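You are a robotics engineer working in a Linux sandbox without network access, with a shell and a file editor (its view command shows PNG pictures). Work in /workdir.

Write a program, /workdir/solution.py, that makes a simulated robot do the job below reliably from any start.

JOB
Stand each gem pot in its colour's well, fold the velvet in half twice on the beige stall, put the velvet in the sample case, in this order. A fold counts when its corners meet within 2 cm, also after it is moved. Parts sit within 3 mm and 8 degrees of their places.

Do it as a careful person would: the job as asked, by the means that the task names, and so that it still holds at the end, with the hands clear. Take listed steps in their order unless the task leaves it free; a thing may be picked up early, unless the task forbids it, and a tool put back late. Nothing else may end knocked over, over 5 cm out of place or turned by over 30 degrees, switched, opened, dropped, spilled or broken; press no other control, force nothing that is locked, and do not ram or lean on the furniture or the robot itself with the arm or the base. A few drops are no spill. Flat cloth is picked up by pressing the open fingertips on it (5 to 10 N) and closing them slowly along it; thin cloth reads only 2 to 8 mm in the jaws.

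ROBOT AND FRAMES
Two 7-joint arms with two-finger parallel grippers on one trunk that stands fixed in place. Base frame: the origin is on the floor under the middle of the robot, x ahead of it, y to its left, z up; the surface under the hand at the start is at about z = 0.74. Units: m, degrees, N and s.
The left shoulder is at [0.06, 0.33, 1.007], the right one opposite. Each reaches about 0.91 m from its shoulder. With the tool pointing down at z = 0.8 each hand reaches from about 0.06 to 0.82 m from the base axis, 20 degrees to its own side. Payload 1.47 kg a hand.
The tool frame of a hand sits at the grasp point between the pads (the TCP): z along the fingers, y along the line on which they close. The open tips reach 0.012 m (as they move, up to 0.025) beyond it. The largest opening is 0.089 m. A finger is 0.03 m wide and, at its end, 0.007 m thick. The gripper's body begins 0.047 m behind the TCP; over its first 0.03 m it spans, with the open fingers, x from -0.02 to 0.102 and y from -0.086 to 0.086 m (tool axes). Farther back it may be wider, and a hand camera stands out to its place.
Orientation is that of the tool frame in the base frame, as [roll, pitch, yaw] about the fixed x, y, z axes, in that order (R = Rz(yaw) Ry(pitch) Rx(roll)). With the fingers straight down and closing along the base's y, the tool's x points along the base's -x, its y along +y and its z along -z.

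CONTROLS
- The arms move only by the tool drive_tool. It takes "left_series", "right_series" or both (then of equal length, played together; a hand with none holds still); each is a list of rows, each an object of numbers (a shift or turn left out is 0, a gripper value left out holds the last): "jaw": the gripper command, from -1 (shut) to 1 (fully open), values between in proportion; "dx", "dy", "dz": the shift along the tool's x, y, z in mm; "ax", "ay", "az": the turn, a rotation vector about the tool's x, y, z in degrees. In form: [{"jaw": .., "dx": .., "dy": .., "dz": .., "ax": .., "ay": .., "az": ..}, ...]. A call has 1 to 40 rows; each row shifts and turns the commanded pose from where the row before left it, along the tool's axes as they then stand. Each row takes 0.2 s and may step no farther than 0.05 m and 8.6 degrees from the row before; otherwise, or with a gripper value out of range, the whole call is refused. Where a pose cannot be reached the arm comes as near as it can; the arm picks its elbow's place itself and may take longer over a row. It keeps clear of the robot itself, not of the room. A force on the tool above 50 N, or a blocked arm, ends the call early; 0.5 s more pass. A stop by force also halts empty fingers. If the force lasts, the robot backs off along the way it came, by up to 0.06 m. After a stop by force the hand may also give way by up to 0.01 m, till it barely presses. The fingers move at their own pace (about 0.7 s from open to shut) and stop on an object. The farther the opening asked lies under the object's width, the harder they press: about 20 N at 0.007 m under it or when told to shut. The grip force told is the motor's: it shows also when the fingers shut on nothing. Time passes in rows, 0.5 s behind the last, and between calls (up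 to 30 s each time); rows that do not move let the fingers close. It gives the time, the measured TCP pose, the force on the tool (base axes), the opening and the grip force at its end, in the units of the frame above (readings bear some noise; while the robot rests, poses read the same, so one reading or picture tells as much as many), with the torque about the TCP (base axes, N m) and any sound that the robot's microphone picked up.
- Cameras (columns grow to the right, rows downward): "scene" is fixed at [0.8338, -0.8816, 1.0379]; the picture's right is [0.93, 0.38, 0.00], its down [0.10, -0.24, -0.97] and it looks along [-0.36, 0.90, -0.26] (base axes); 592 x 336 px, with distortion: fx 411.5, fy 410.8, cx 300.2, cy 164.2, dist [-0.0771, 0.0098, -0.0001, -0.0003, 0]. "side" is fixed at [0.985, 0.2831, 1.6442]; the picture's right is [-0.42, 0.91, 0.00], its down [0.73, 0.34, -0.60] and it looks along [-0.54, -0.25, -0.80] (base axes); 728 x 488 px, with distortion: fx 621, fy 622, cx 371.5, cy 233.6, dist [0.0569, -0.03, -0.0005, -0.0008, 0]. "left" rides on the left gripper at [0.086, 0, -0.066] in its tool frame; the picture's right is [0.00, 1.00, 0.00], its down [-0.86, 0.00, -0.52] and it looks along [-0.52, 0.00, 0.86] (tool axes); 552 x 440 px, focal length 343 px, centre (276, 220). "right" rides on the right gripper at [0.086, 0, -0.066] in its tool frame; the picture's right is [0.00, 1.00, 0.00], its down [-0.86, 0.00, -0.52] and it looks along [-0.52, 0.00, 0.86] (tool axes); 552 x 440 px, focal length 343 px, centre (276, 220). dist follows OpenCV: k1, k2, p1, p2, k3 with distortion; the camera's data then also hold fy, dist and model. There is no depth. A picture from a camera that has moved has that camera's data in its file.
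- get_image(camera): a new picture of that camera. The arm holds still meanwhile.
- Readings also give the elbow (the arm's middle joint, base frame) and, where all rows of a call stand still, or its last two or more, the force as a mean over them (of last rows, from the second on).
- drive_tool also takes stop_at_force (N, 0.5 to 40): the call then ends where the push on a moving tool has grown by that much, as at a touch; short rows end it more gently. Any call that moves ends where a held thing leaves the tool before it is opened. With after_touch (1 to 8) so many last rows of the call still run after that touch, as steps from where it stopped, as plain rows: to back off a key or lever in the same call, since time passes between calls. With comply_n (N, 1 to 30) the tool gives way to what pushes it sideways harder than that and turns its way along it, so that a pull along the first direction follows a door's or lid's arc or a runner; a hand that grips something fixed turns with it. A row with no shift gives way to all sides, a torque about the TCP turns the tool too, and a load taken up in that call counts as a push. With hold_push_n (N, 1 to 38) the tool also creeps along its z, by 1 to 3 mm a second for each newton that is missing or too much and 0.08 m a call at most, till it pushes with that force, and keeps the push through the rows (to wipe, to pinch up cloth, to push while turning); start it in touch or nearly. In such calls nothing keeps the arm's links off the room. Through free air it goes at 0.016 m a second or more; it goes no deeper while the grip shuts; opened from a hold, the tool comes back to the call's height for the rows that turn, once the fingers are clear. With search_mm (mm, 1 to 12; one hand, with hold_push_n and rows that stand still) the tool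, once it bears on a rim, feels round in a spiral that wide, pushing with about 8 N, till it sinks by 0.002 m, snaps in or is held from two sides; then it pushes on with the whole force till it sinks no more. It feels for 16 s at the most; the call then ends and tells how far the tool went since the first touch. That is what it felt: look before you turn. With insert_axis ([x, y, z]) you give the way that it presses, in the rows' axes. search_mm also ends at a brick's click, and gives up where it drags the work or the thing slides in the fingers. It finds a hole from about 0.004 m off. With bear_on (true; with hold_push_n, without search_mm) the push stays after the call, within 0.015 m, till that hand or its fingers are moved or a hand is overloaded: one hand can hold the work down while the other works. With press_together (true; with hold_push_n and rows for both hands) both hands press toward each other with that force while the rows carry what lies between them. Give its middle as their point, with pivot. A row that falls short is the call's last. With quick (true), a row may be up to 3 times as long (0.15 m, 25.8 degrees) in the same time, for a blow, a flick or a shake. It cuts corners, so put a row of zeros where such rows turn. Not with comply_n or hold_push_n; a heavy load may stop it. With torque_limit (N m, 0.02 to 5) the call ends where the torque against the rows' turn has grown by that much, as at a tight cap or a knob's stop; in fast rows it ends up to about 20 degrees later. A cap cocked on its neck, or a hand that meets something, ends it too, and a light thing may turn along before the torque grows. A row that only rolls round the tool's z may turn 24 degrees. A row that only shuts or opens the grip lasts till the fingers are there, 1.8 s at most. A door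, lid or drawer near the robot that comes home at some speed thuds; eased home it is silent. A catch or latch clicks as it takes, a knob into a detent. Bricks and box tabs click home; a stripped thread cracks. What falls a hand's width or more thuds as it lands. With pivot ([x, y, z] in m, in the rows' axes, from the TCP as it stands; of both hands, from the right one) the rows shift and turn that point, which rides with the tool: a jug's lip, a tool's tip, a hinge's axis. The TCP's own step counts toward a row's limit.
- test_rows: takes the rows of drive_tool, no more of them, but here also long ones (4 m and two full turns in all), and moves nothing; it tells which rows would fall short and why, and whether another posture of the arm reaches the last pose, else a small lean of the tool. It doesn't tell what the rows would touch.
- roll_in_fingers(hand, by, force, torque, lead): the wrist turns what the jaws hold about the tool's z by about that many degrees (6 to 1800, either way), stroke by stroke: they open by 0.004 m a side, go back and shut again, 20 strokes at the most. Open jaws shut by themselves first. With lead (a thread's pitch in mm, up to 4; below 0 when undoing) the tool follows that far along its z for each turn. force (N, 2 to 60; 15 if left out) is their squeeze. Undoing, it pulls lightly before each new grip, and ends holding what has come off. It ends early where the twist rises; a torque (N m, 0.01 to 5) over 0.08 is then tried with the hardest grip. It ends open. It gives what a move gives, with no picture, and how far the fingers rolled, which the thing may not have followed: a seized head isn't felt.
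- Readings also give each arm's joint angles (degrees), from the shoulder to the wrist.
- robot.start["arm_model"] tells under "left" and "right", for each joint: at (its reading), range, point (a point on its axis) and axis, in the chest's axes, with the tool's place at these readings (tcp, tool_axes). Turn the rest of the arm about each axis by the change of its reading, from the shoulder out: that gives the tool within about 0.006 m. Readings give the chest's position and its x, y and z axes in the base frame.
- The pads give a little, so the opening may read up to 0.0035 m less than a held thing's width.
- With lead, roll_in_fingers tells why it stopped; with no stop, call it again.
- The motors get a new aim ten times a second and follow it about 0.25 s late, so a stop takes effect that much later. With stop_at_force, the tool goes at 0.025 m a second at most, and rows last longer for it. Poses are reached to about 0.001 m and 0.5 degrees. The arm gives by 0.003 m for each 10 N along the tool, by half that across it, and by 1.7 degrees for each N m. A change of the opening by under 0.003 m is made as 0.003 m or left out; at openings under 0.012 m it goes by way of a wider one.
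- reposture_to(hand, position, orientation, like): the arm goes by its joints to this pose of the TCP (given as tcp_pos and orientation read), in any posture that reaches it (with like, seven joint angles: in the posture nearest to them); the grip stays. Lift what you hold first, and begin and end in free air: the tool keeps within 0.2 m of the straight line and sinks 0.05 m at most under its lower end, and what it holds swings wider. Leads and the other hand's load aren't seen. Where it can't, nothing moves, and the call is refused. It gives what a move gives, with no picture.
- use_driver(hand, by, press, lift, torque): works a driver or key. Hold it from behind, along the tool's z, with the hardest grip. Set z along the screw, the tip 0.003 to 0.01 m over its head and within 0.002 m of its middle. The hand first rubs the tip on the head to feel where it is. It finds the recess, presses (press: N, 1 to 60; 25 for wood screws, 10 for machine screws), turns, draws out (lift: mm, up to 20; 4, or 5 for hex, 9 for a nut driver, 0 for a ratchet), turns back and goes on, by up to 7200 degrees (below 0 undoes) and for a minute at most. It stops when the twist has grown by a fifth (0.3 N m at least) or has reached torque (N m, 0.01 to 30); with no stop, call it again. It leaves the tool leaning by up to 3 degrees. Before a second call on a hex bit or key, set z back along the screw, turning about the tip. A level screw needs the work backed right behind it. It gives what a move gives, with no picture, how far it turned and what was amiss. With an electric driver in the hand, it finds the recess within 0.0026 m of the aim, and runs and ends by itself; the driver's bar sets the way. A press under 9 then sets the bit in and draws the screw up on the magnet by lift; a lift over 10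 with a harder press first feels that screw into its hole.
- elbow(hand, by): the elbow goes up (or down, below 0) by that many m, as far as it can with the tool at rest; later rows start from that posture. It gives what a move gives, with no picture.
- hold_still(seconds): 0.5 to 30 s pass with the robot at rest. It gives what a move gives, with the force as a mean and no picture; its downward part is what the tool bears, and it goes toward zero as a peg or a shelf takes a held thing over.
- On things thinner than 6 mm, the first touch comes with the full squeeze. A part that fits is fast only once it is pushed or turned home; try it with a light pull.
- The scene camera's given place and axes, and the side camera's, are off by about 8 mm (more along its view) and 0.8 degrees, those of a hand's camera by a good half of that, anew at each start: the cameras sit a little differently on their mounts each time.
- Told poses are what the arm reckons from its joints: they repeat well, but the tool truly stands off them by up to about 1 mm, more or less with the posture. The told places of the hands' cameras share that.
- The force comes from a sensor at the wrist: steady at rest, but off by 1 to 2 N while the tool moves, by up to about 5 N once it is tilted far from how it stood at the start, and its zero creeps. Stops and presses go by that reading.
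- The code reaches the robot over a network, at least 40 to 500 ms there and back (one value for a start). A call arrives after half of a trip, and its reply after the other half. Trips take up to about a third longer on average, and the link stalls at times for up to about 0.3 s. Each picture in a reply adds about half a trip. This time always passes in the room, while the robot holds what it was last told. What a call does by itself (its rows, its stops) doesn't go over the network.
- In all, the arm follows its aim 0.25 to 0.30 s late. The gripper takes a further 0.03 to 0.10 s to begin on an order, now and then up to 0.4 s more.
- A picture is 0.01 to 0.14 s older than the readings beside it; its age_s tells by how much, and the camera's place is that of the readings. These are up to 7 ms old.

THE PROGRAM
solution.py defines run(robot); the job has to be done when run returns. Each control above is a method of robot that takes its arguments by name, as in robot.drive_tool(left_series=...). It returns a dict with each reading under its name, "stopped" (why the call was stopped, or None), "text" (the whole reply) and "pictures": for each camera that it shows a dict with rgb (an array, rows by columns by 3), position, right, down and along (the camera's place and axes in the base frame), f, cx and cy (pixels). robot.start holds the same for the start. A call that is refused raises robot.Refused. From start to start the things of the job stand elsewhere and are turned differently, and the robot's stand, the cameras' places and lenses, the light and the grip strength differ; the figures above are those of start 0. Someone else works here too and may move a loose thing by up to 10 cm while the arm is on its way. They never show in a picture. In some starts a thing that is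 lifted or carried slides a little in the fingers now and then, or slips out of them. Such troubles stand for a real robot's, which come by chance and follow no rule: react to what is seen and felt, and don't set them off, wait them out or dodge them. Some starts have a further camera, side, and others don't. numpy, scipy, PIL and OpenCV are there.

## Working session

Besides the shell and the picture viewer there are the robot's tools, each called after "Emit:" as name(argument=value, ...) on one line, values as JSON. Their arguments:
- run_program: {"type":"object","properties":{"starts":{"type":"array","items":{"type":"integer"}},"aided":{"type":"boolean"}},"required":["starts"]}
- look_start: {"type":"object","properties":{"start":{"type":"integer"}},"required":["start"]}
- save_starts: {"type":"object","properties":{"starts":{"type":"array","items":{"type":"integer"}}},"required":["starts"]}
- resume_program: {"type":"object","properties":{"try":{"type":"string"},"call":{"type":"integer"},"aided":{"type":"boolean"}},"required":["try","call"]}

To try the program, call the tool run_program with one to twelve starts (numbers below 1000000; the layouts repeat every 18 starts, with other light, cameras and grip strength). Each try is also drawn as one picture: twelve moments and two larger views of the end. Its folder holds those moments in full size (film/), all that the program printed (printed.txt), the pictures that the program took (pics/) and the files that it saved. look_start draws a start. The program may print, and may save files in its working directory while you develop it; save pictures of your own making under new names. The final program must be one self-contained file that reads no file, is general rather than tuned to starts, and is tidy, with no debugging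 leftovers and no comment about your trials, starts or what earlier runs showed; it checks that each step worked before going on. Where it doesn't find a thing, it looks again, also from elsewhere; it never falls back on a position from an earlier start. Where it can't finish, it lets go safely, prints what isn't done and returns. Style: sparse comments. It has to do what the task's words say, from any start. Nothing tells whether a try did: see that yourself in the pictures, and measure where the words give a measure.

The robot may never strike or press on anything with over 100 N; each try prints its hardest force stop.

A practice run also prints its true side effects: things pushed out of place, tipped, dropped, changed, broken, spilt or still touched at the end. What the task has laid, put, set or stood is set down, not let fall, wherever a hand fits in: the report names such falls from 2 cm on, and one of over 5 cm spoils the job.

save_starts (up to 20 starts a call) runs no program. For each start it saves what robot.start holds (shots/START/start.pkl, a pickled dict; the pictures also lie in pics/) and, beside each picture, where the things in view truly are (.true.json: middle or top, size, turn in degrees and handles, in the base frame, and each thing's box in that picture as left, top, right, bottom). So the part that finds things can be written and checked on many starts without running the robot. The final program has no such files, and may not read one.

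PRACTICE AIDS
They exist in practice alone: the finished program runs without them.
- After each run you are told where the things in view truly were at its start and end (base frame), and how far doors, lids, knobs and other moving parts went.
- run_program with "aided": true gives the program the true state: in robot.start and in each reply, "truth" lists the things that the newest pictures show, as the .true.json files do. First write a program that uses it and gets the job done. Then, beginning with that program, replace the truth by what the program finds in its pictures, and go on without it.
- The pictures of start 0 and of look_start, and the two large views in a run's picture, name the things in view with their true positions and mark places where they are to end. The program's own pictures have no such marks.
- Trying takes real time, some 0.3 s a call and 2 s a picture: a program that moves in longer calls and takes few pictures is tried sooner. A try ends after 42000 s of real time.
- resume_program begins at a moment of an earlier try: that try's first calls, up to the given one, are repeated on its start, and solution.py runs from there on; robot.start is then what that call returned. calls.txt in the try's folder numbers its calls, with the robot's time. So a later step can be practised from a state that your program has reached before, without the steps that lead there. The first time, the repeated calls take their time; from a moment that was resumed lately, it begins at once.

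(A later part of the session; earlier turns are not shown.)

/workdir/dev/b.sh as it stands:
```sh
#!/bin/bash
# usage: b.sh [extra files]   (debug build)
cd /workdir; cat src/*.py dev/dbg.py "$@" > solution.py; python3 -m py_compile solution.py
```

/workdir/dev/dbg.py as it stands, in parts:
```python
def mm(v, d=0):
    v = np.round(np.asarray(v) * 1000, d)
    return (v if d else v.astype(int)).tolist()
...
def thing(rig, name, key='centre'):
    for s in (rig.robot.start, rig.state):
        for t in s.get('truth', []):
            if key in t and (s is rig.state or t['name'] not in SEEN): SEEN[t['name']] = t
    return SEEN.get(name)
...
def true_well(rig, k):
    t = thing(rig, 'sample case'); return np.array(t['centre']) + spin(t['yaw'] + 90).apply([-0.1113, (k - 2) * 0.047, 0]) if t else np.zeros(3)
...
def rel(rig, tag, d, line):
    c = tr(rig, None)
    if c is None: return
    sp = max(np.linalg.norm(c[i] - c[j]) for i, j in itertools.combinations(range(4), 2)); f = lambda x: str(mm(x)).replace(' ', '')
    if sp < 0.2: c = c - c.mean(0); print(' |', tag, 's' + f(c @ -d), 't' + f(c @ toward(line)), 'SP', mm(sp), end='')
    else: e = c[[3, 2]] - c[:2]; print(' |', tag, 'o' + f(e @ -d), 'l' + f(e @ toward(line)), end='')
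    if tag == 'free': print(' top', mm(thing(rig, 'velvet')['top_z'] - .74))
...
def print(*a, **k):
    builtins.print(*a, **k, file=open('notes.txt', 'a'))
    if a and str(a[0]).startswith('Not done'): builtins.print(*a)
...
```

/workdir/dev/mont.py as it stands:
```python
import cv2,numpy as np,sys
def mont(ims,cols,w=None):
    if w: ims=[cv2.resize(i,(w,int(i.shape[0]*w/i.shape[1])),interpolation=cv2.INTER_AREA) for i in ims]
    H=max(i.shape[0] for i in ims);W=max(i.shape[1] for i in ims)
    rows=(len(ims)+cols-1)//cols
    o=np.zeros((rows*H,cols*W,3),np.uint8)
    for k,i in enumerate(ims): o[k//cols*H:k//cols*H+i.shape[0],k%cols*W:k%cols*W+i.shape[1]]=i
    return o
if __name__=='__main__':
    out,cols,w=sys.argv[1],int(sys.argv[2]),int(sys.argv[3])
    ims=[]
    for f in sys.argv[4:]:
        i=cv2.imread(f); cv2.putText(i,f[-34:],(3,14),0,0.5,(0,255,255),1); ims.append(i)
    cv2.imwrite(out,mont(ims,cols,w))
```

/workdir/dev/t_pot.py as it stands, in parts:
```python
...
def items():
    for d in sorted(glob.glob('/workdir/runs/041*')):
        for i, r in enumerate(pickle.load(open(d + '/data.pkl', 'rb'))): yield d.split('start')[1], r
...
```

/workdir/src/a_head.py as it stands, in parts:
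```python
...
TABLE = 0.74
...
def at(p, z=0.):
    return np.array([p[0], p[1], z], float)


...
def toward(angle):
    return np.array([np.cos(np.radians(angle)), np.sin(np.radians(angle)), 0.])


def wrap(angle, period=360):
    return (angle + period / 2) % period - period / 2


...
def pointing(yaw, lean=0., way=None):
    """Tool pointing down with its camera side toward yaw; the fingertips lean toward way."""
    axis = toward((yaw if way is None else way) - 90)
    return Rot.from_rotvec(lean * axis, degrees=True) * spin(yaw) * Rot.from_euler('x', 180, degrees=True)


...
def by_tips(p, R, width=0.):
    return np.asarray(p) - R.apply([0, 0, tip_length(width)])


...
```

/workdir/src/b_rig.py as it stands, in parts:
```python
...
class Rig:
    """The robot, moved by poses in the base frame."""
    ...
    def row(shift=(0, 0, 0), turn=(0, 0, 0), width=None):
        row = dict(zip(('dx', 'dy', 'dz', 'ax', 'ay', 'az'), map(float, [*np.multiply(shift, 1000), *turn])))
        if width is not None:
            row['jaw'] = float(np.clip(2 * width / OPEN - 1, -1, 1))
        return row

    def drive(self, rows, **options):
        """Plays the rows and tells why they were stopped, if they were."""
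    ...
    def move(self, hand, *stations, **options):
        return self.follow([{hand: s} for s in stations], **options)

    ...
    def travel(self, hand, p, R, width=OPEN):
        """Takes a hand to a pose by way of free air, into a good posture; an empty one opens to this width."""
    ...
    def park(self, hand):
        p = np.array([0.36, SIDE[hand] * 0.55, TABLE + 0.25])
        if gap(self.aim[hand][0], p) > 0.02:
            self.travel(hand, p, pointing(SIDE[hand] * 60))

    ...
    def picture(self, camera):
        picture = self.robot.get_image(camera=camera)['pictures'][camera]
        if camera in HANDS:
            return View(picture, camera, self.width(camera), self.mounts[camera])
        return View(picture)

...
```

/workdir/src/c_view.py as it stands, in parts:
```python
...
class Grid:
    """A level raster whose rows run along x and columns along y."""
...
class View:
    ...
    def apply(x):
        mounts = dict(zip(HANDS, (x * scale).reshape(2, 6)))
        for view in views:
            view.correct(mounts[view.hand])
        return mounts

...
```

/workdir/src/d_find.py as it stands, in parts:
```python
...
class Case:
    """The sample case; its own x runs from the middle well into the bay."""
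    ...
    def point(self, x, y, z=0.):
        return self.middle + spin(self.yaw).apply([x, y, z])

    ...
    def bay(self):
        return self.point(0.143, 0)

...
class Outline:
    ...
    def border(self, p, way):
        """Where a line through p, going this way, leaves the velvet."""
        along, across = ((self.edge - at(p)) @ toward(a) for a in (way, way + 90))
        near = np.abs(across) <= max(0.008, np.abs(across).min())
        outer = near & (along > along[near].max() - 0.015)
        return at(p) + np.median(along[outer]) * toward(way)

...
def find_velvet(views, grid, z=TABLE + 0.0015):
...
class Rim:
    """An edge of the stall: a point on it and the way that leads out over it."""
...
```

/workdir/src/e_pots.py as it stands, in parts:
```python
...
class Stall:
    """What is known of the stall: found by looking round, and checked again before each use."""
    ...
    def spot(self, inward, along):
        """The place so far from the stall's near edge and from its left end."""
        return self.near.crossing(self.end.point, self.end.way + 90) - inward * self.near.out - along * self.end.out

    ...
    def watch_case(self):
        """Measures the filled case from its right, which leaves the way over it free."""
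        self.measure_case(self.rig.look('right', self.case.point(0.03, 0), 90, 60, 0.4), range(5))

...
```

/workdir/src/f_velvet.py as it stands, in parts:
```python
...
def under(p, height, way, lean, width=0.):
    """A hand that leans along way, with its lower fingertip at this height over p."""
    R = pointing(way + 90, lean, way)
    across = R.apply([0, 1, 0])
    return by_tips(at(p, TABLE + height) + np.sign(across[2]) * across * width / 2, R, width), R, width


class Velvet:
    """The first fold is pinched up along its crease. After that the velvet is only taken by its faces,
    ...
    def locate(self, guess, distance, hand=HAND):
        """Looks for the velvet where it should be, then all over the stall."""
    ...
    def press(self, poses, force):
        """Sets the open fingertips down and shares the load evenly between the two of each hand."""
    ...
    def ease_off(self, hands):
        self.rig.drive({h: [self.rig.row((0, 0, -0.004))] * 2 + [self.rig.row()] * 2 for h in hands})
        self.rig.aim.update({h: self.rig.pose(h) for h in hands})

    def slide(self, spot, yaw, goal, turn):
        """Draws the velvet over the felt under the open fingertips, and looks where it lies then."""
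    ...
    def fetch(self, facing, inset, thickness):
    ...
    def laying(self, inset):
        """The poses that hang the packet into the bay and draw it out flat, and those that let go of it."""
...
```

```bash
cd /workdir && cat > dev/res.py <<'E'

def resumed(robot):
    rig = Rig(robot); rig.mounts = {h: np.array(m) for h, m in MOUNTS.items()}
    stall = Stall.__new__(Stall); stall.rig = rig; stall.views = []
    rig.state = {**rig.state, **robot.get_image(camera='scene')}
    stall.case = Case(true_well(rig, 2), thing(rig, 'sample case')['yaw'] + 90)
    stall.near, stall.end = Rim(stall.case.middle + (RIMS[0] / 1000, 0, 0), 180), Rim(stall.case.middle + (0, RIMS[1] / 1000, 0), 90)
    V = Velvet.__new__(Velvet); V.stall, V.rig, V.size, V.area, V.open_side = stall, rig, 0.319, 0.319 ** 2, 0
    return rig, stall, V
E
cat > dev/rb.sh <<'E'
#!/bin/bash
# usage: rb.sh run_dir files
cd /workdir; r=$1; shift
(echo -n "MOUNTS = "; cat runs/$r/mounts.txt; echo; echo -n "RIMS = "; grep -m1 '^rims' runs/$r/notes.txt | grep -o '\[.*\]') > /tmp/m.py
dev/b.sh /tmp/m.py dev/res.py "$@"
E
chmod +x dev/rb.sh
cat > dev/x1.py <<'E'

def put_in_case(self):
    rig, hand, stall, inset = self.rig, self.HAND, self.stall, 0.078
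    stall.watch_case()
    poses = self.laying(inset - 0.008)[0]
    self.OVERHANG = 0.032
    tips, way = self.fetch(self.open_side + 90, inset, 0.0026)
    rel(rig, 'held', toward(way), way - 90)  #D
    rig.move(hand, under(tips + 0.05 * toward(way), 0.11, way, 30), under(tips + 0.13 * toward(way), 0.195, way, 20),
             poses[0], poses[0], step=0.025)
    stall.watch_case(); rig.picture('scene')
    poses, leaving = self.laying(inset - 0.008)
    rig.move(hand, *poses, step=0.013)
    rig.picture(hand); rig.picture('right')  #D
    rel(rig, 'laid', toward(-90), -180)  #D
    rig.move(hand, *leaving, step=0.01)
    rig.park(hand)
    outline = self.locate(stall.case.bay(), 0.3, 'right')
    rel(rig, 'free', toward(-90), -180)  #D
def run(robot):
    rig, stall, V = resumed(robot)
    V.locate(stall.spot(0.1, 0.2), 0.26)
    put_in_case(V)
E
dev/rb.sh 044_start9 dev/x1.py
```

```text
(no output)
```

Emit:
resume_program(try="044_start9", call=142, aided=true)

```text
start 9: the program ran to its end; ended at 356 s after 34 calls; force stops 0; side effects: none; picture: runs/045_start9/film.png
truly, at the start (base frame, m): red gem pot middle [0.432, -0.128, 0.757], turned -156.0 degrees; yellow gem pot middle [0.352, -0.126, 0.757], turned -168.0 degrees; green gem pot middle [0.574, -0.14, 0.757], turned 99.0 degrees; blue gem pot middle [0.51, -0.064, 0.757], turned 76.0 degrees; black gem pot middle [0.608, -0.013, 0.757], turned 110.0 degrees; velvet middle [0.461, 0.228, 0.74], its own corners [[0.289, 0.391, 0.741], [0.3, 0.067, 0.741], [0.623, 0.072, 0.742], [0.612, 0.395, 0.741]], 100% lying open; beige stall top [0.635, 0.01, 0.74], turned -90.0 degrees; sample case top [0.53, -0.305, 0.746], turned -90.0 degrees; sample case middle [0.498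, -0.305, 0.755], turned -90.0 degrees
truly, at the end (base frame, m): red gem pot middle [0.391, -0.209, 0.763], turned -156.0 degrees; yellow gem pot middle [0.391, -0.257, 0.763], turned -170.0 degrees; green gem pot middle [0.389, -0.303, 0.763], turned 98.0 degrees; blue gem pot middle [0.388, -0.35, 0.763], turned 77.0 degrees; black gem pot middle [0.387, -0.397, 0.763], turned 110.0 degrees; velvet middle [0.524, -0.299, 0.759], its own corners [[0.594, -0.375, 0.75], [0.556, -0.34, 0.746], [0.567, -0.327, 0.746], [0.56, -0.38, 0.75]], 23% lying open; beige stall top [0.635, 0.01, 0.74], turned -90.0 degrees; sample case top [0.532, -0.306, 0.746], turned -91.0 degrees; sample case middle [0.5, -0.305, 0.755], turned -91.0 degrees
```

```bash
cd /workdir; cat runs/045_start9/notes.txt; python3 dev/mont.py /tmp/m.png 3 520 $(ls runs/045_start9/pics/*.png | tail -6)
```

```text
  over [-3, -2] 0.5 way -90 took 12.5 | held s[0,3,-3,1] t[-1,-1,0,2] SP 6 | laid s[-19,16,29,-24] t[-25,13,3,8] SP 56 | free s[-19,16,29,-24] t[-25,13,2,9] SP 55 top 43
```

View /tmp/m.png

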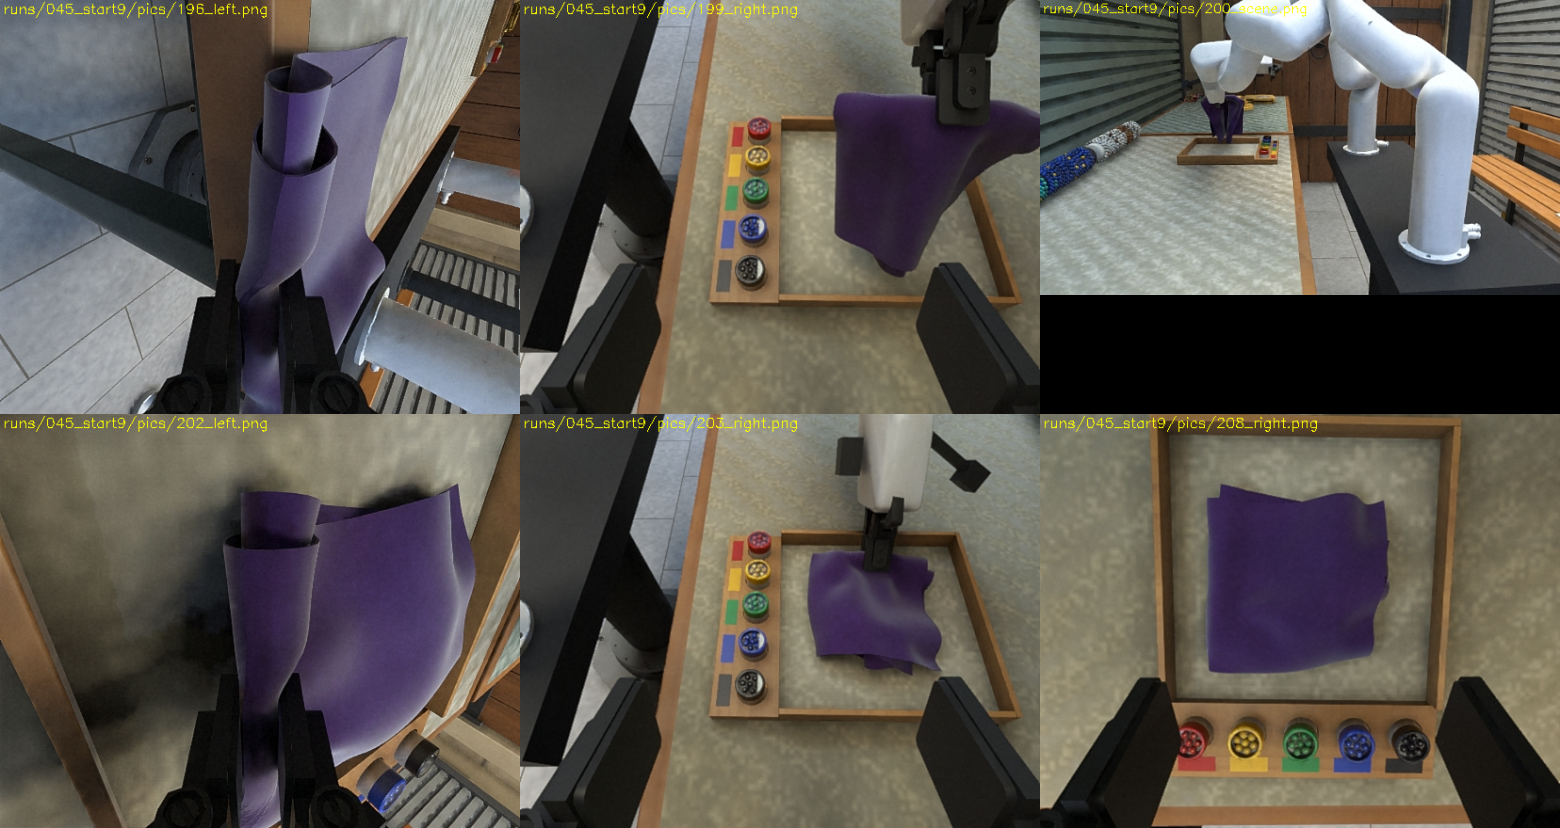

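```bash
cd /workdir && grep -l "pinched" runs/*/printed.txt runs/*/notes.txt 2>/dev/null | tail -12; for f in $(grep -l "before" runs/*/printed.txt | tail -4); do echo $f; grep -m1 "^MODES" $(dirname $f)/solution.py; cat $f | cut -c1-600; done
```

```text
runs/019_start61/printed.txt
runs/019_start7/printed.txt
runs/023_start61/printed.txt
runs/033_start25/printed.txt
runs/034_start25/printed.txt
runs/037_start25/printed.txt
runs/037_start43/printed.txt
runs/037_start61/printed.txt
runs/037_start7/printed.txt
runs/037_start79/printed.txt
runs/040_start11/printed.txt
runs/040_start11/notes.txt
runs/017_start61/printed.txt
  T before [[383,426,1],[272,122,1],[573,5,1],[684,309,1]] 0.742 1.0 
  T slid [[341,287,1],[339,-36,1],[662,-43,1],[660,281,1]] 0.741 1.0 
{'n': 0.03, 'w': 0.04}
  widths [0.002, 0.002]
  T pinched [[357,286,1],[358,-37,1],[644,-42,1],[638,282,1]] 0.759 0.91 
  T lifted [[494,287,24],[493,-36,23],[513,-41,24],[518,275,27]] 0.923 0.09 
  T touch [[383,285,1],[382,-36,1],[394,-45,1],[390,277,1]] 0.873 0.19 
  T laid [[398,285,2],[399,-39,1],[406,-46,1],[404,275,1]] 0.766 0.51 
  T free [[398,285,2],[399,-39,1],[406,-46,1],[404,275,1]] 0.755 0.53 
{'f': 0.06, 'w': 0.06}
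  widths [0.0037]
  T pinched2 [[383,250,1],[397,-4,1],[404,-17,1],[402,256,1]] 0.783 0.44 
  T lifted [[372,149,30],[390,115,30],[407,116,9],[398,116,11]] 0.924 0.08 spread 52
  T touch [[370,213,1],[393,165,1],[405,211,1],[394,212,1]] 0.875 0.16 spread 53
  T laid [[368,171,1],[394,151,0],[405,183,1],[392,183,1]] 0.781 0.25 spread 39
  T free [[368,171,1],[394,151,0],[405,183,1],[392,183,1]] 0.773 0.27 spread 39
runs/017_start7/printed.txt
  T before [[383,426,1],[272,122,1],[573,6,1],[684,309,1]] 0.742 1.0 
  T slid [[343,290,1],[339,-34,1],[661,-42,2],[662,281,1]] 0.742 1.0 
{'n': 0.06, 'w': 0.06}
  widths [0.0019, 0.0019]
  T pinched [[378,292,1],[371,-32,1],[624,-50,1],[640,273,1]] 0.78 0.83 
  T lifted [[496,291,39],[475,-30,28],[555,-44,51],[527,266,17]] 0.927 0.14 
  T touch [[388,286,1],[388,-34,1],[445,-44,1],[395,261,1]] 0.875 0.2 
  T laid [[406,285,3],[402,-38,1],[424,-60,1],[400,262,1]] 0.778 0.49 
  T free [[407,284,2],[401,-39,1],[424,-61,1],[400,261,1]] 0.769 0.51 
{'f': 0.08, 'w': 0.04}
  widths [0.0019]
  T pinched2 [[407,265,3],[401,-26,1],[430,-61,1],[401,259,1]] 0.767 0.49 
  T lifted [[409,124,15],[414,83,22],[520,2,1],[516,213,1]] 0.922 0.23 
  T touch [[412,226,1],[415,164,9],[512,77,1],[510,246,1]] 0.872 0.21 
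  T laid [[399,182,26],[417,151,1],[514,74,1],[512,245,1]] 0.798 0.28 
  T free [[399,183,25],[417,151,1],[514,74,1],[512,245,1]] 0.799 0.29 
runs/033_start25/printed.txt
MODES = ['apex']
  T  [[662,43,1],[657,51,1],[647,48,1],[652,45,3]] 25 0.27 spread 16
   STOP 147.7 stopped in row 4 (right hand): the held thing left the tool; the commanded pose is now the measured one
 | slid s[0,0,0,-2] t[6,-2,-3,0] SP 16 | before s[8,0,-6,-2] t[-2,-4,4,2] SP 16  widths [2.7] | pinched s[4,3,-3,-4] t[-5,-2,6,2] SP 13 | hang s[0,8,5,-12] t[-14,14,11,-10] SP 34 | laid s[0,5,-1,-4] t[-12,9,10,-6] SP 22 | free s[1,4,-1,-4] t[-12,9,10,-6] SP 22 top 26
runs/034_start25/printed.txt
MODES = ['crease', 'stack']
  T  [[662,43,1],[657,51,1],[647,48,1],[652,45,3]] 25 0.27 spread 16
 | before s[7,3,-7,-3] t[4,-4,-2,1] SP 16  widths [2.7] | pinched s[11,6,-3,-14] t[2,1,4,-7] SP 27 | hang s[6,3,3,-11] t[10,0,-9,-2] SP 41 | laid s[10,1,-6,-5] t[-1,7,5,-12] SP 20 | free s[10,1,-7,-4] t[-2,7,5,-10] SP 18 top 25
 | slid s[1,1,1,-3] t[-3,-6,-2,10] SP 18 | before s[-8,-4,3,9] t[7,-4,-7,4] SP 18  widths [2.7] | pinched s[6,6,-17,6] t[8,-4,-9,5] SP 30 | hang o[-4,223] l[-4,-36] | laid s[-3,-1,9,-5] t[28,16,-69,24] SP 98 | free s[-10,-2,21,-8] t[28,15,-66,23] SP 100 top 29
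```

```bash
cd /workdir && cat > dev/x2.py <<'E'

def nip(p, height, way, lean, width):
    """right hand; p is the place of the finger that stands on the packet"""
    R = pointing(way - 90, lean, way)
    across = R.apply([0, 1, 0]); across *= -np.sign(across @ toward(way))
    return by_tips(at(p, TABLE + height) + across * width / 2, R, width), R, width
def bring(self):
    rig, stall, o = self.rig, self.stall, self.outline
    facing = self.open_side + wrap(o.yaw - self.open_side, 90)
    turn = stall.case.yaw - 180 - facing
    self.slide(o.middle + 0.015 * toward(facing - 90), facing + 90, stall.case.point(0.143, 0.345), turn)
    rel(rig, 'slid', toward(90), 0); rig.park('left')
def drag_in(self, depth=0.04, clear=0.007, high=0.05, lean=35, force=8):
    rig, stall, hand = self.rig, self.stall, 'right'
    o = self.outline; way = 90 + o.yaw; case = stall.case
    edge = o.border(o.middle, way + 180)
    rig.travel(hand, *nip(edge, 0.13, way, 0, 0)[:2])
    o = find_velvet([rig.picture(hand)], Grid(o.middle, 0.2, 0.001))
    edge2 = o.border(self.outline.middle, way + 180); print(' edge', mm(edge2 - edge), end=''); edge = edge2
    p, width = edge + depth * toward(way), depth + clear
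    self.press({hand: nip(p, 0, way, 0, width)}, force); rig.picture(hand); rel(rig, 'pressed', toward(90), 0)
    n = 10; R = rig.aim[hand][1]
    rows = [rig.row(R.inv().apply(toward(way) * width / 2 / n), width=w) for w in np.linspace(width, 0, n + 1)[1:]] + [rig.row(width=0)] * 2
    rig.drive({hand: rows}, hold_push_n=force)
    self.ease_off([hand]); rig.picture(hand); print(' w', mm(rig.width(hand), 1), end=''); rel(rig, 'pinched', toward(90), 0); print()
    way = case.yaw + 90; end = case.bay() - (0.08 - depth + 0.005) * toward(way)
    rig.move(hand, nip(p - 0.07 * toward(way), high, way, lean, 0), nip(case.point(0.143, 0.15), high, way, lean, 0), step=0.013); rig.picture(hand); rel(rig, 'up', toward(90), 0)
    rig.move(hand, nip(case.point(0.143, 0.06), high, way, lean, 0), step=0.013); rig.picture(hand); rel(rig, 'wall', toward(90), 0)
    rig.move(hand, *[nip(end, 0.022, way, lean, 0)] * 2, step=0.013); rig.picture(hand); rel(rig, 'laid', toward(90), 0)
    rig.move(hand, *[under(end, 0.022, way, lean, w) for w in (0.013, 0.013, 0.025, 0.035)], under(end - 0.03 * toward(way), 0.04, way, lean, 0.035), under(end - 0.06 * toward(way), 0.09, way, lean, 0.035), step=0.013)
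    self.locate(case.bay(), 0.3, 'right'); rel(rig, 'free', toward(90), 0)
def run(robot):
    rig, stall, V = resumed(robot)
    V.locate(stall.spot(0.1, 0.2), 0.26)
    bring(V)
    drag_in(V)
E
dev/rb.sh 044_start9 dev/x2.py
```

```text
(no output)
```

Emit:
resume_program(try="044_start9", call=142, aided=true)

```text
start 9: the program ran to its end; ended at 367 s after 39 calls; force stops 0; side effects: none; picture: runs/046_start9/film.png
truly, at the start (base frame, m): red gem pot middle [0.432, -0.128, 0.757], turned -156.0 degrees; yellow gem pot middle [0.352, -0.126, 0.757], turned -168.0 degrees; green gem pot middle [0.574, -0.14, 0.757], turned 99.0 degrees; blue gem pot middle [0.51, -0.064, 0.757], turned 76.0 degrees; black gem pot middle [0.608, -0.013, 0.757], turned 110.0 degrees; velvet middle [0.461, 0.228, 0.74], its own corners [[0.289, 0.391, 0.741], [0.3, 0.067, 0.741], [0.623, 0.072, 0.742], [0.612, 0.395, 0.741]], 100% lying open; beige stall top [0.635, 0.01, 0.74], turned -90.0 degrees; sample case top [0.53, -0.305, 0.746], turned -90.0 degrees; sample case middle [0.498, -0.305, 0.755], turned -90.0 degrees
truly, at the end (base frame, m): red gem pot middle [0.391, -0.209, 0.763], turned -156.0 degrees; yellow gem pot middle [0.391, -0.257, 0.763], turned -170.0 degrees; green gem pot middle [0.389, -0.303, 0.763], turned 98.0 degrees; blue gem pot middle [0.388, -0.35, 0.763], turned 77.0 degrees; black gem pot middle [0.387, -0.397, 0.763], turned 110.0 degrees; velvet middle [0.545, -0.301, 0.754], its own corners [[0.552, -0.212, 0.748], [0.512, -0.191, 0.748], [0.514, -0.191, 0.75], [0.507, -0.213, 0.763]], 22% lying open; beige stall top [0.635, 0.01, 0.74], turned -90.0 degrees; sample case top [0.532, -0.306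, 0.746], turned -91.0 degrees; sample case middle [0.5, -0.305, 0.755], turned -91.0 degrees
```

```bash
cd /workdir; r=$(ls -d runs/* | tail -1); cat $r/notes.txt; python3 dev/mont.py /tmp/m.png 4 420 $(ls $r/pics/*.png | tail -8)
```

```text
 | slid s[-1,3,-4,1] t[-1,-1,0,2] SP 7 edge [0, 3, 0] | pressed s[0,3,-3,1] t[-2,-1,1,2] SP 6 w 3.1 | pinched s[7,-2,-9,3] t[-4,1,2,2] SP 17
 | up s[13,-8,-14,10] t[-6,3,3,1] SP 29 | wall s[15,-12,-15,12] t[-8,3,4,0] SP 33 | laid s[16,-14,-16,13] t[-8,3,5,1] SP 34 | free s[10,-11,-11,11] t[31,-9,-7,-14] SP 47 top 43
```

View /tmp/m.png

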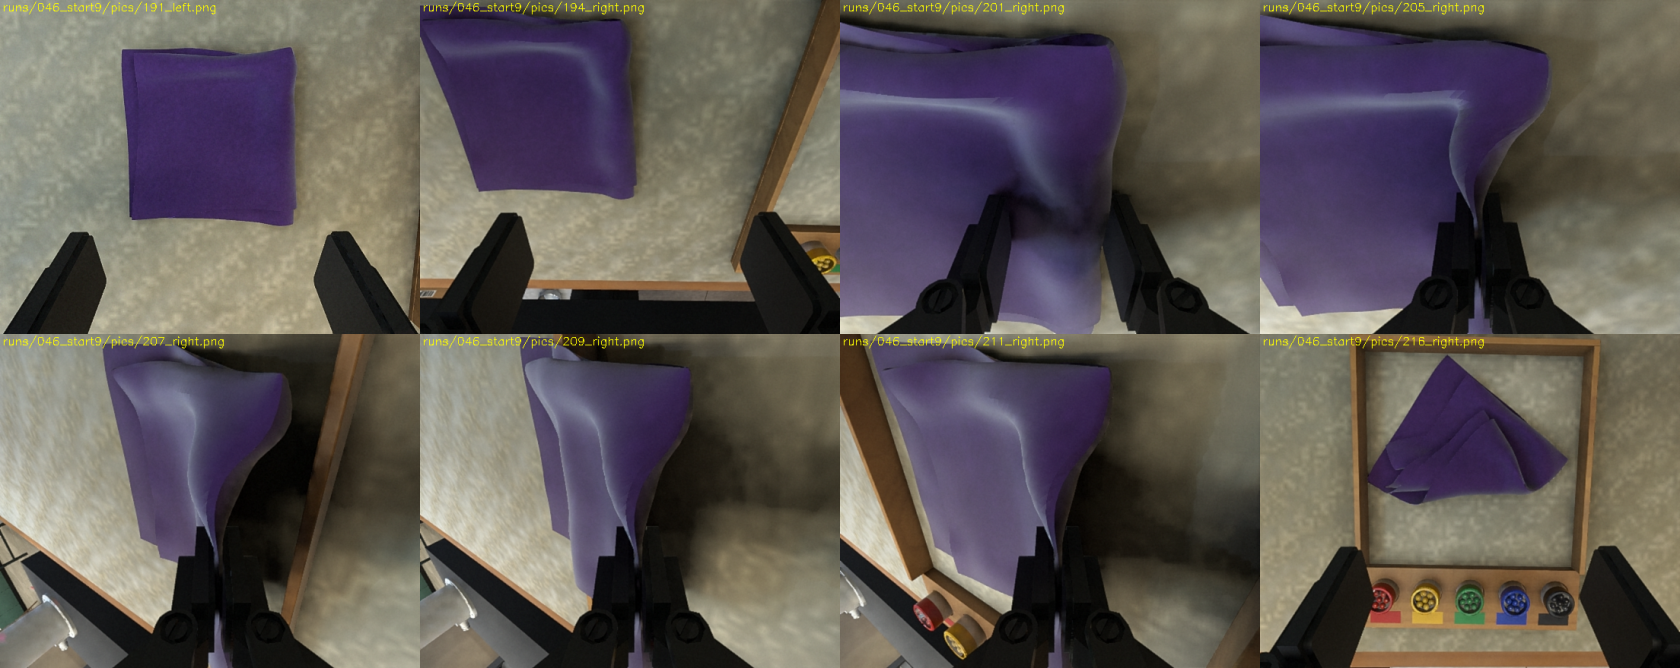

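```bash
cd /workdir && ls shots/12/pics shots/15/pics; ls runs/043_start12/pics | head -30 | tr '\n' ' '; python3 dev/mont.py /tmp/m.png 3 560 shots/12/pics/000_scene.png $(ls shots/12/pics/000_side.png shots/15/pics/000_side.png 2>/dev/null| head -1) $(ls runs/043_start12/pics/*.png | sed -n '4,7p')
```

```text
shots/12/pics:
000_left.json
000_left.png
000_left.true.json
000_right.json
000_right.png
000_right.true.json
000_scene.json
000_scene.png
000_scene.true.json
000_side.json
000_side.png
000_side.true.json

shots/15/pics:
000_left.json
000_left.png
000_left.true.json
000_right.json
000_right.png
000_right.true.json
000_scene.json
000_scene.png
000_scene.true.json
000_side.json
000_side.png
000_side.true.json
000_left.json 000_left.png 000_right.json 000_right.png 000_scene.json 000_scene.png 000_side.json 000_side.png 004_left.json 004_left.png 007_left.json 007_left.png 011_left.json 011_left.png 015_right.json 015_right.png 017_right.json 017_right.png 021_right.json 021_right.png 024_right.json 024_right.png 027_left.json 027_left.png 032_right.json 032_right.png 045_right.json 045_right.png 048_right.json 048_right.png 
```

View /tmp/m.png

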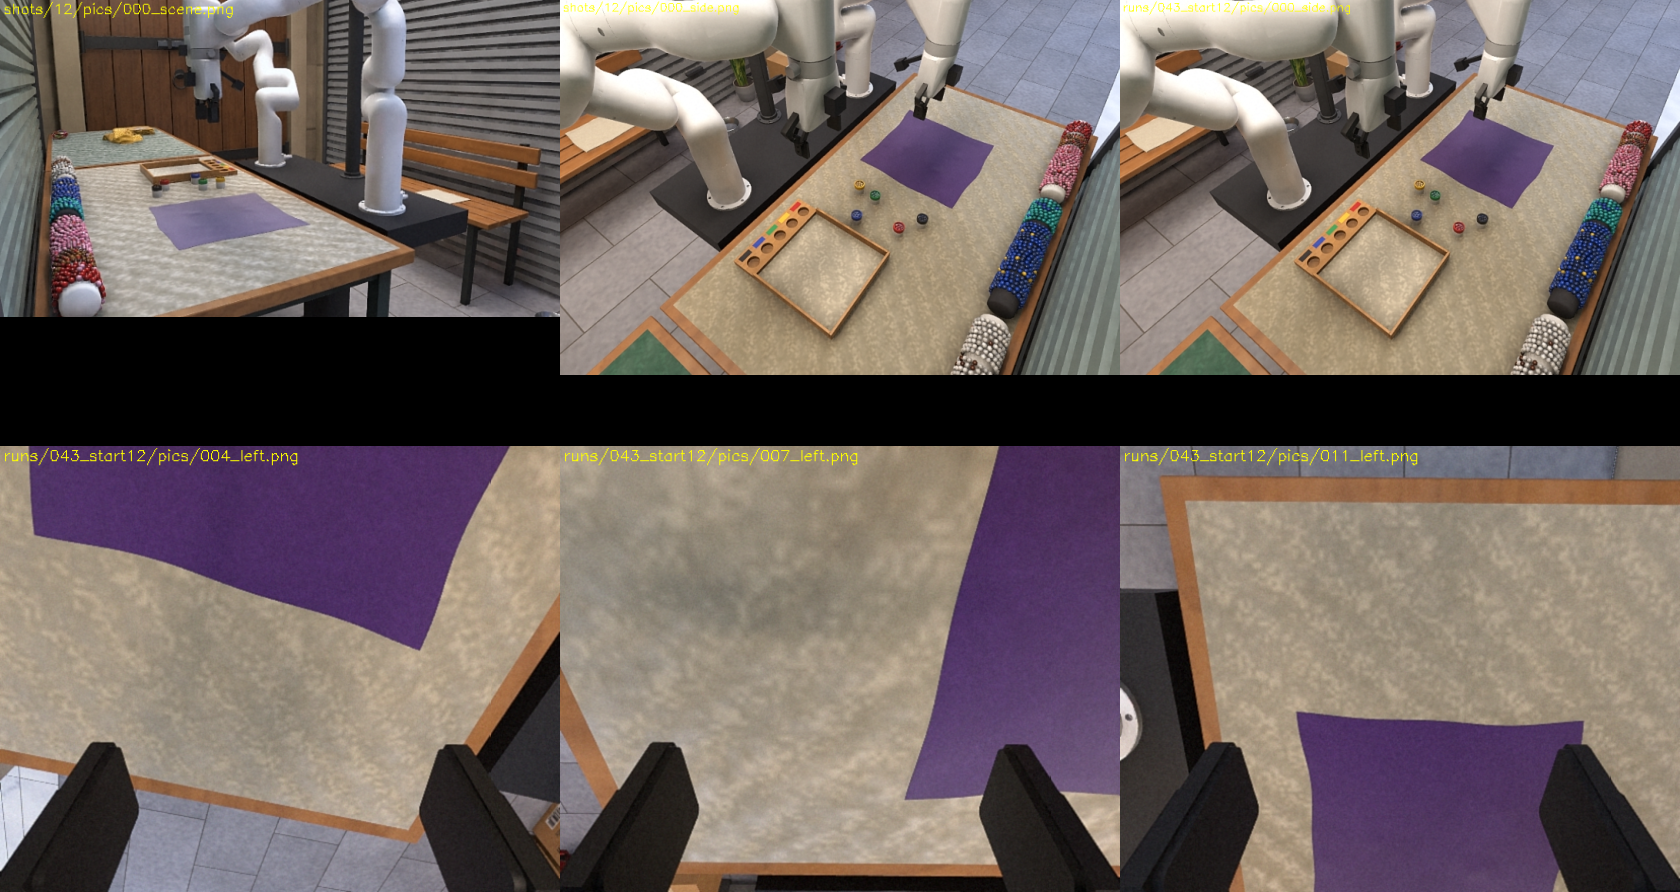

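```bash
cd /workdir && cat > dev/x3.py <<'E'

def put_in_case(self):
    rig, hand, stall, inset = self.rig, self.HAND, self.stall, 0.078
    stall.watch_case(); case = stall.case
    self.OVERHANG = 0.032
    tips, way = self.fetch(self.open_side + 90, inset, 0.0026)
    u = toward(way); rel(rig, 'held', u, 0)
    rig.move(hand, under(tips + 0.04 * u, 0.07, way, 30), under(tips + 0.11 * u, 0.125, way, 0), step=0.013, turn=5); rel(rig, 'up', u, 0); rig.picture('scene')
    rig.move(hand, under(tips + 0.16 * u, 0.135, way, 0), under(tips + 0.2 * u, 0.125, way, -10), step=0.013, turn=5); rel(rig, 'over', u, 0); rig.picture('scene'); print()
    rig.move(hand, under(tips + 0.32 * u, 0.05, way, -30), step=0.013, turn=5); rel(rig, 'down', u, 0); rig.picture('scene')
    rig.move(hand, under(case.point(0.125, 0.35), 0.05, way, 10), under(case.point(0.125, 0.16), 0.06, way, 40), step=0.02, turn=5); rel(rig, 'near', u, 0); rig.picture('right')
    rig.move(hand, under(case.point(0.125, 0.03), 0.06, way, 45), step=0.013); rel(rig, 'wall', u, 0); rig.picture('right'); print()
    end = case.point(0.125, -0.065)
    rig.move(hand, *[under(end, 0.03, way, 45)] * 2, step=0.013); rel(rig, 'laid', u, 0); rig.picture('right'); rig.picture(hand)
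    rig.move(hand, *[under(end, 0.03, way, 45, w) for w in (0.02, 0.02, 0.035)], under(end, 0.06, way, 45, 0.035), under(end - 0.03 * u, 0.1, way, 45, 0.035), step=0.01)
    rig.park(hand)
    outline = self.locate(stall.case.bay(), 0.3, 'right')
    rel(rig, 'free', u, 0)  #D
def run(robot):
    rig, stall, V = resumed(robot)
    V.locate(stall.spot(0.1, 0.2), 0.26)
    put_in_case(V)
E
dev/rb.sh 044_start9 dev/x3.py; cat > dev/last.sh <<'E'
#!/bin/bash
cd /workdir; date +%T; r=$(ls -d runs/* | tail -1); cat $r/notes.txt; cat $r/printed.txt | tail -5; python3 dev/mont.py /tmp/m.png ${2:-4} ${3:-420} $(ls $r/pics/*.png | tail -${1:-8})
E
chmod +x dev/last.sh
```

```text
(no output)
```

Emit:
resume_program(try="044_start9", call=142, aided=true)

```text
start 9: the program ran to its end; ended at 362 s after 40 calls; force stops 0; side effects: none; picture: runs/047_start9/film.png
truly, at the start (base frame, m): red gem pot middle [0.432, -0.128, 0.757], turned -156.0 degrees; yellow gem pot middle [0.352, -0.126, 0.757], turned -168.0 degrees; green gem pot middle [0.574, -0.14, 0.757], turned 99.0 degrees; blue gem pot middle [0.51, -0.064, 0.757], turned 76.0 degrees; black gem pot middle [0.608, -0.013, 0.757], turned 110.0 degrees; velvet middle [0.461, 0.228, 0.74], its own corners [[0.289, 0.391, 0.741], [0.3, 0.067, 0.741], [0.623, 0.072, 0.742], [0.612, 0.395, 0.741]], 100% lying open; beige stall top [0.635, 0.01, 0.74], turned -90.0 degrees; sample case top [0.53, -0.305, 0.746], turned -90.0 degrees; sample case middle [0.498, -0.305, 0.755], turned -90.0 degrees
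truly, at the end (base frame, m): red gem pot middle [0.391, -0.209, 0.763], turned -156.0 degrees; yellow gem pot middle [0.391, -0.257, 0.763], turned -170.0 degrees; green gem pot middle [0.389, -0.303, 0.763], turned 98.0 degrees; blue gem pot middle [0.388, -0.35, 0.763], turned 77.0 degrees; black gem pot middle [0.387, -0.397, 0.763], turned 110.0 degrees; velvet middle [0.507, -0.331, 0.751], its own corners [[0.585, -0.266, 0.747], [0.58, -0.245, 0.748], [0.58, -0.243, 0.747], [0.532, -0.248, 0.747]], 28% lying open; beige stall top [0.635, 0.01, 0.74], turned -90.0 degrees; sample case top [0.532, -0.306, 0.746], turned -91.0 degrees; sample case middle [0.5, -0.305, 0.755], turned -91.0 degrees
```

```bash
/workdir/dev/last.sh
```

```text
11:50:29
  over [-3, -2] 1.0 way -90 took 12.1 | held s[0,3,-4,1] t[1,1,0,-2] SP 7 | up s[-3,6,-3,0] t[2,1,0,-2] SP 9 | over s[-19,11,11,-4] t[3,7,8,-19] SP 31
 | down s[-19,5,4,9] t[14,9,10,-33] SP 55 | near s[-17,6,6,4] t[16,8,9,-34] SP 56 | wall s[-13,1,3,8] t[9,12,12,-33] SP 52
 | laid s[-15,6,7,2] t[16,11,11,-37] SP 56 | free s[-15,6,8,2] t[16,11,11,-37] SP 56 top 32
```

View /tmp/m.png

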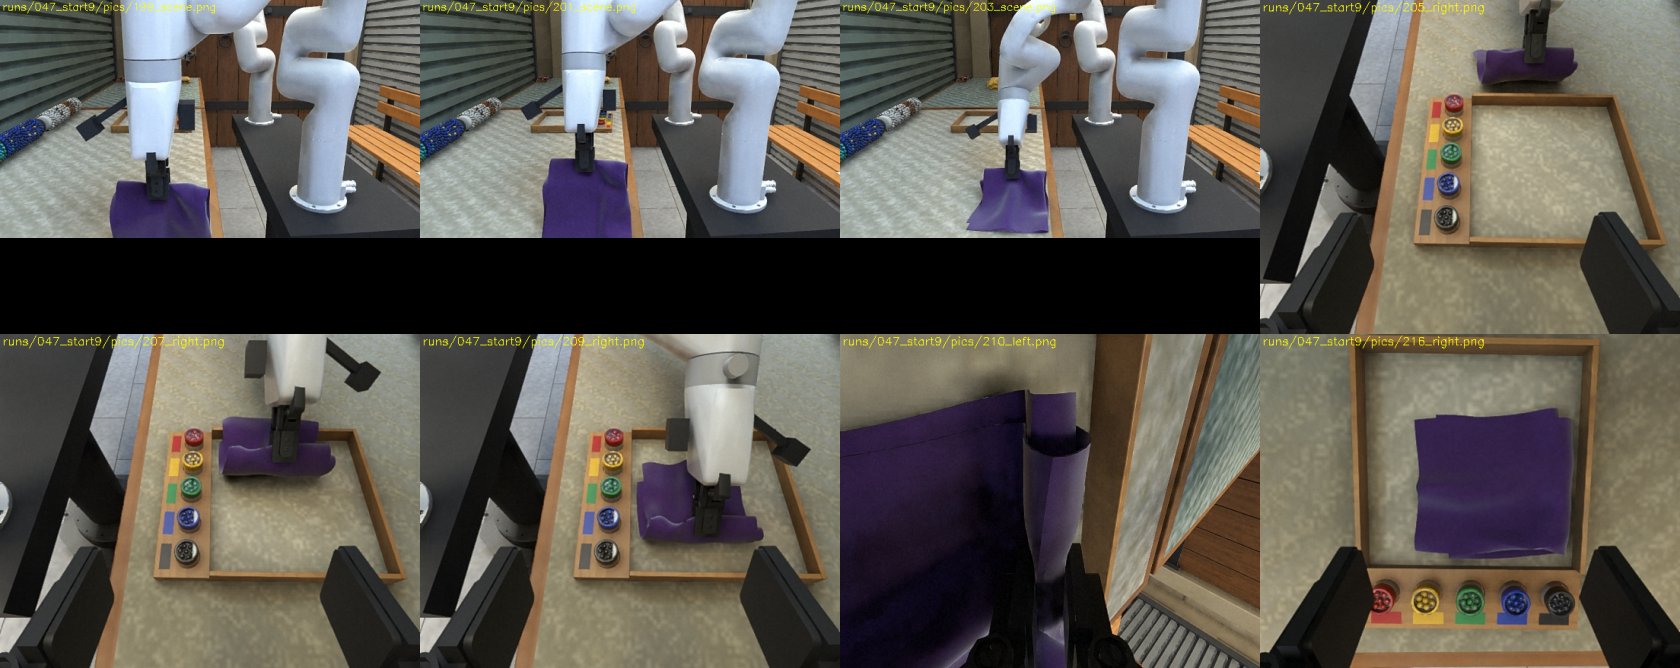

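```bash
cd /workdir && cat > dev/x3.py <<'E'

def put_in_case(self):
    rig, hand, stall, inset = self.rig, self.HAND, self.stall, 0.078
    stall.watch_case(); case = stall.case
    self.OVERHANG = 0.032
    tips, way = self.fetch(self.open_side + 90, inset, 0.0026)
    u = toward(way); rel(rig, 'held', u, 0)
    axle, poses = tips + 0.08 * u, []
    for k in range(19):
        w = way - 10 * k
        poses.append(under(axle - 0.075 * toward(w), 0.022, w, 35))
        axle = axle - toward(w - 5) * np.radians(10) * np.interp(k, (0, 4, 9, 18), (0, 0.01, 0.08, 0.1))
    rig.move(hand, *poses[:6], step=0.01, turn=4); rel(rig, '50', toward(way - 50), -50); rig.picture('scene')
    rig.move(hand, *poses[6:10], step=0.01, turn=4); rel(rig, '90', toward(way - 90), -90); rig.picture('scene'); print()
    rig.move(hand, *poses[10:], step=0.01, turn=4); rel(rig, '180', -u, 180); rig.picture('scene')
    way = 90; u = -u
    rig.move(hand, under(case.point(0.135, 0.35), 0.035, way, 0), under(case.point(0.135, 0.16), 0.06, way, -30), step=0.02, turn=5); rel(rig, 'near', u, 180); rig.picture('right')
    rig.move(hand, under(case.point(0.135, 0.03), 0.06, way, -45), step=0.013); rel(rig, 'wall', u, 180); rig.picture('right'); print()
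    end = case.point(0.135, -0.05)
    rig.move(hand, *[under(end, 0.035, way, -57)] * 2, step=0.013); rel(rig, 'laid', u, 180); rig.picture('right'); rig.picture(hand)
    rig.move(hand, *[under(end, 0.035, way, -57, w) for w in (0.02, 0.02, 0.035)], under(end, 0.065, way, -57, 0.035), under(end + 0.03 * u, 0.1, way, -50, 0.035), step=0.01)
    rig.park(hand)
    outline = self.locate(stall.case.bay(), 0.3, 'right')
    rel(rig, 'free', u, 180)  #D
def run(robot):
    rig, stall, V = resumed(robot)
    V.locate(stall.spot(0.1, 0.2), 0.26)
    put_in_case(V)
E
dev/rb.sh 044_start9 dev/x3.py
```

```text
(no output)
```

Emit:
resume_program(try="044_start9", call=142, aided=true)

```text
start 9: the program ran to its end; ended at 366 s after 40 calls; force stops 0; side effects: none; picture: runs/048_start9/film.png
truly, at the start (base frame, m): red gem pot middle [0.432, -0.128, 0.757], turned -156.0 degrees; yellow gem pot middle [0.352, -0.126, 0.757], turned -168.0 degrees; green gem pot middle [0.574, -0.14, 0.757], turned 99.0 degrees; blue gem pot middle [0.51, -0.064, 0.757], turned 76.0 degrees; black gem pot middle [0.608, -0.013, 0.757], turned 110.0 degrees; velvet middle [0.461, 0.228, 0.74], its own corners [[0.289, 0.391, 0.741], [0.3, 0.067, 0.741], [0.623, 0.072, 0.742], [0.612, 0.395, 0.741]], 100% lying open; beige stall top [0.635, 0.01, 0.74], turned -90.0 degrees; sample case top [0.53, -0.305, 0.746], turned -90.0 degrees; sample case middle [0.498, -0.305, 0.755], turned -90.0 degrees
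truly, at the end (base frame, m): red gem pot middle [0.391, -0.209, 0.763], turned -156.0 degrees; yellow gem pot middle [0.391, -0.257, 0.763], turned -170.0 degrees; green gem pot middle [0.389, -0.303, 0.763], turned 98.0 degrees; blue gem pot middle [0.388, -0.35, 0.763], turned 77.0 degrees; black gem pot middle [0.387, -0.397, 0.763], turned 110.0 degrees; velvet middle [0.522, -0.341, 0.75], its own corners [[0.448, -0.256, 0.751], [0.449, -0.268, 0.747], [0.449, -0.259, 0.748], [0.452, -0.262, 0.749]], 26% lying open; beige stall top [0.635, 0.01, 0.74], turned -90.0 degrees; sample case top [0.532, -0.306, 0.746], turned -91.0 degrees; sample case middle [0.5, -0.305, 0.755], turned -91.0 degrees
```

```bash
/workdir/dev/last.sh
```

```text
11:55:09
  over [-4, -2] 0.9 way -90 took 12.1 | held s[0,3,-4,1] t[1,0,0,-2] SP 7 | 50 s[0,3,-4,0] t[1,0,0,-1] SP 7 | 90 s[1,3,-3,0] t[0,0,1,-2] SP 6
 | 180 s[1,2,-5,1] t[1,0,1,-3] SP 7 | near s[1,3,-4,1] t[1,1,0,-2] SP 7 | wall s[-3,5,-3,0] t[2,0,0,-2] SP 14
 | laid s[-4,6,-2,1] t[1,0,0,-2] SP 11 | free s[-5,7,-2,1] t[2,0,1,-3] SP 13 top 33
```

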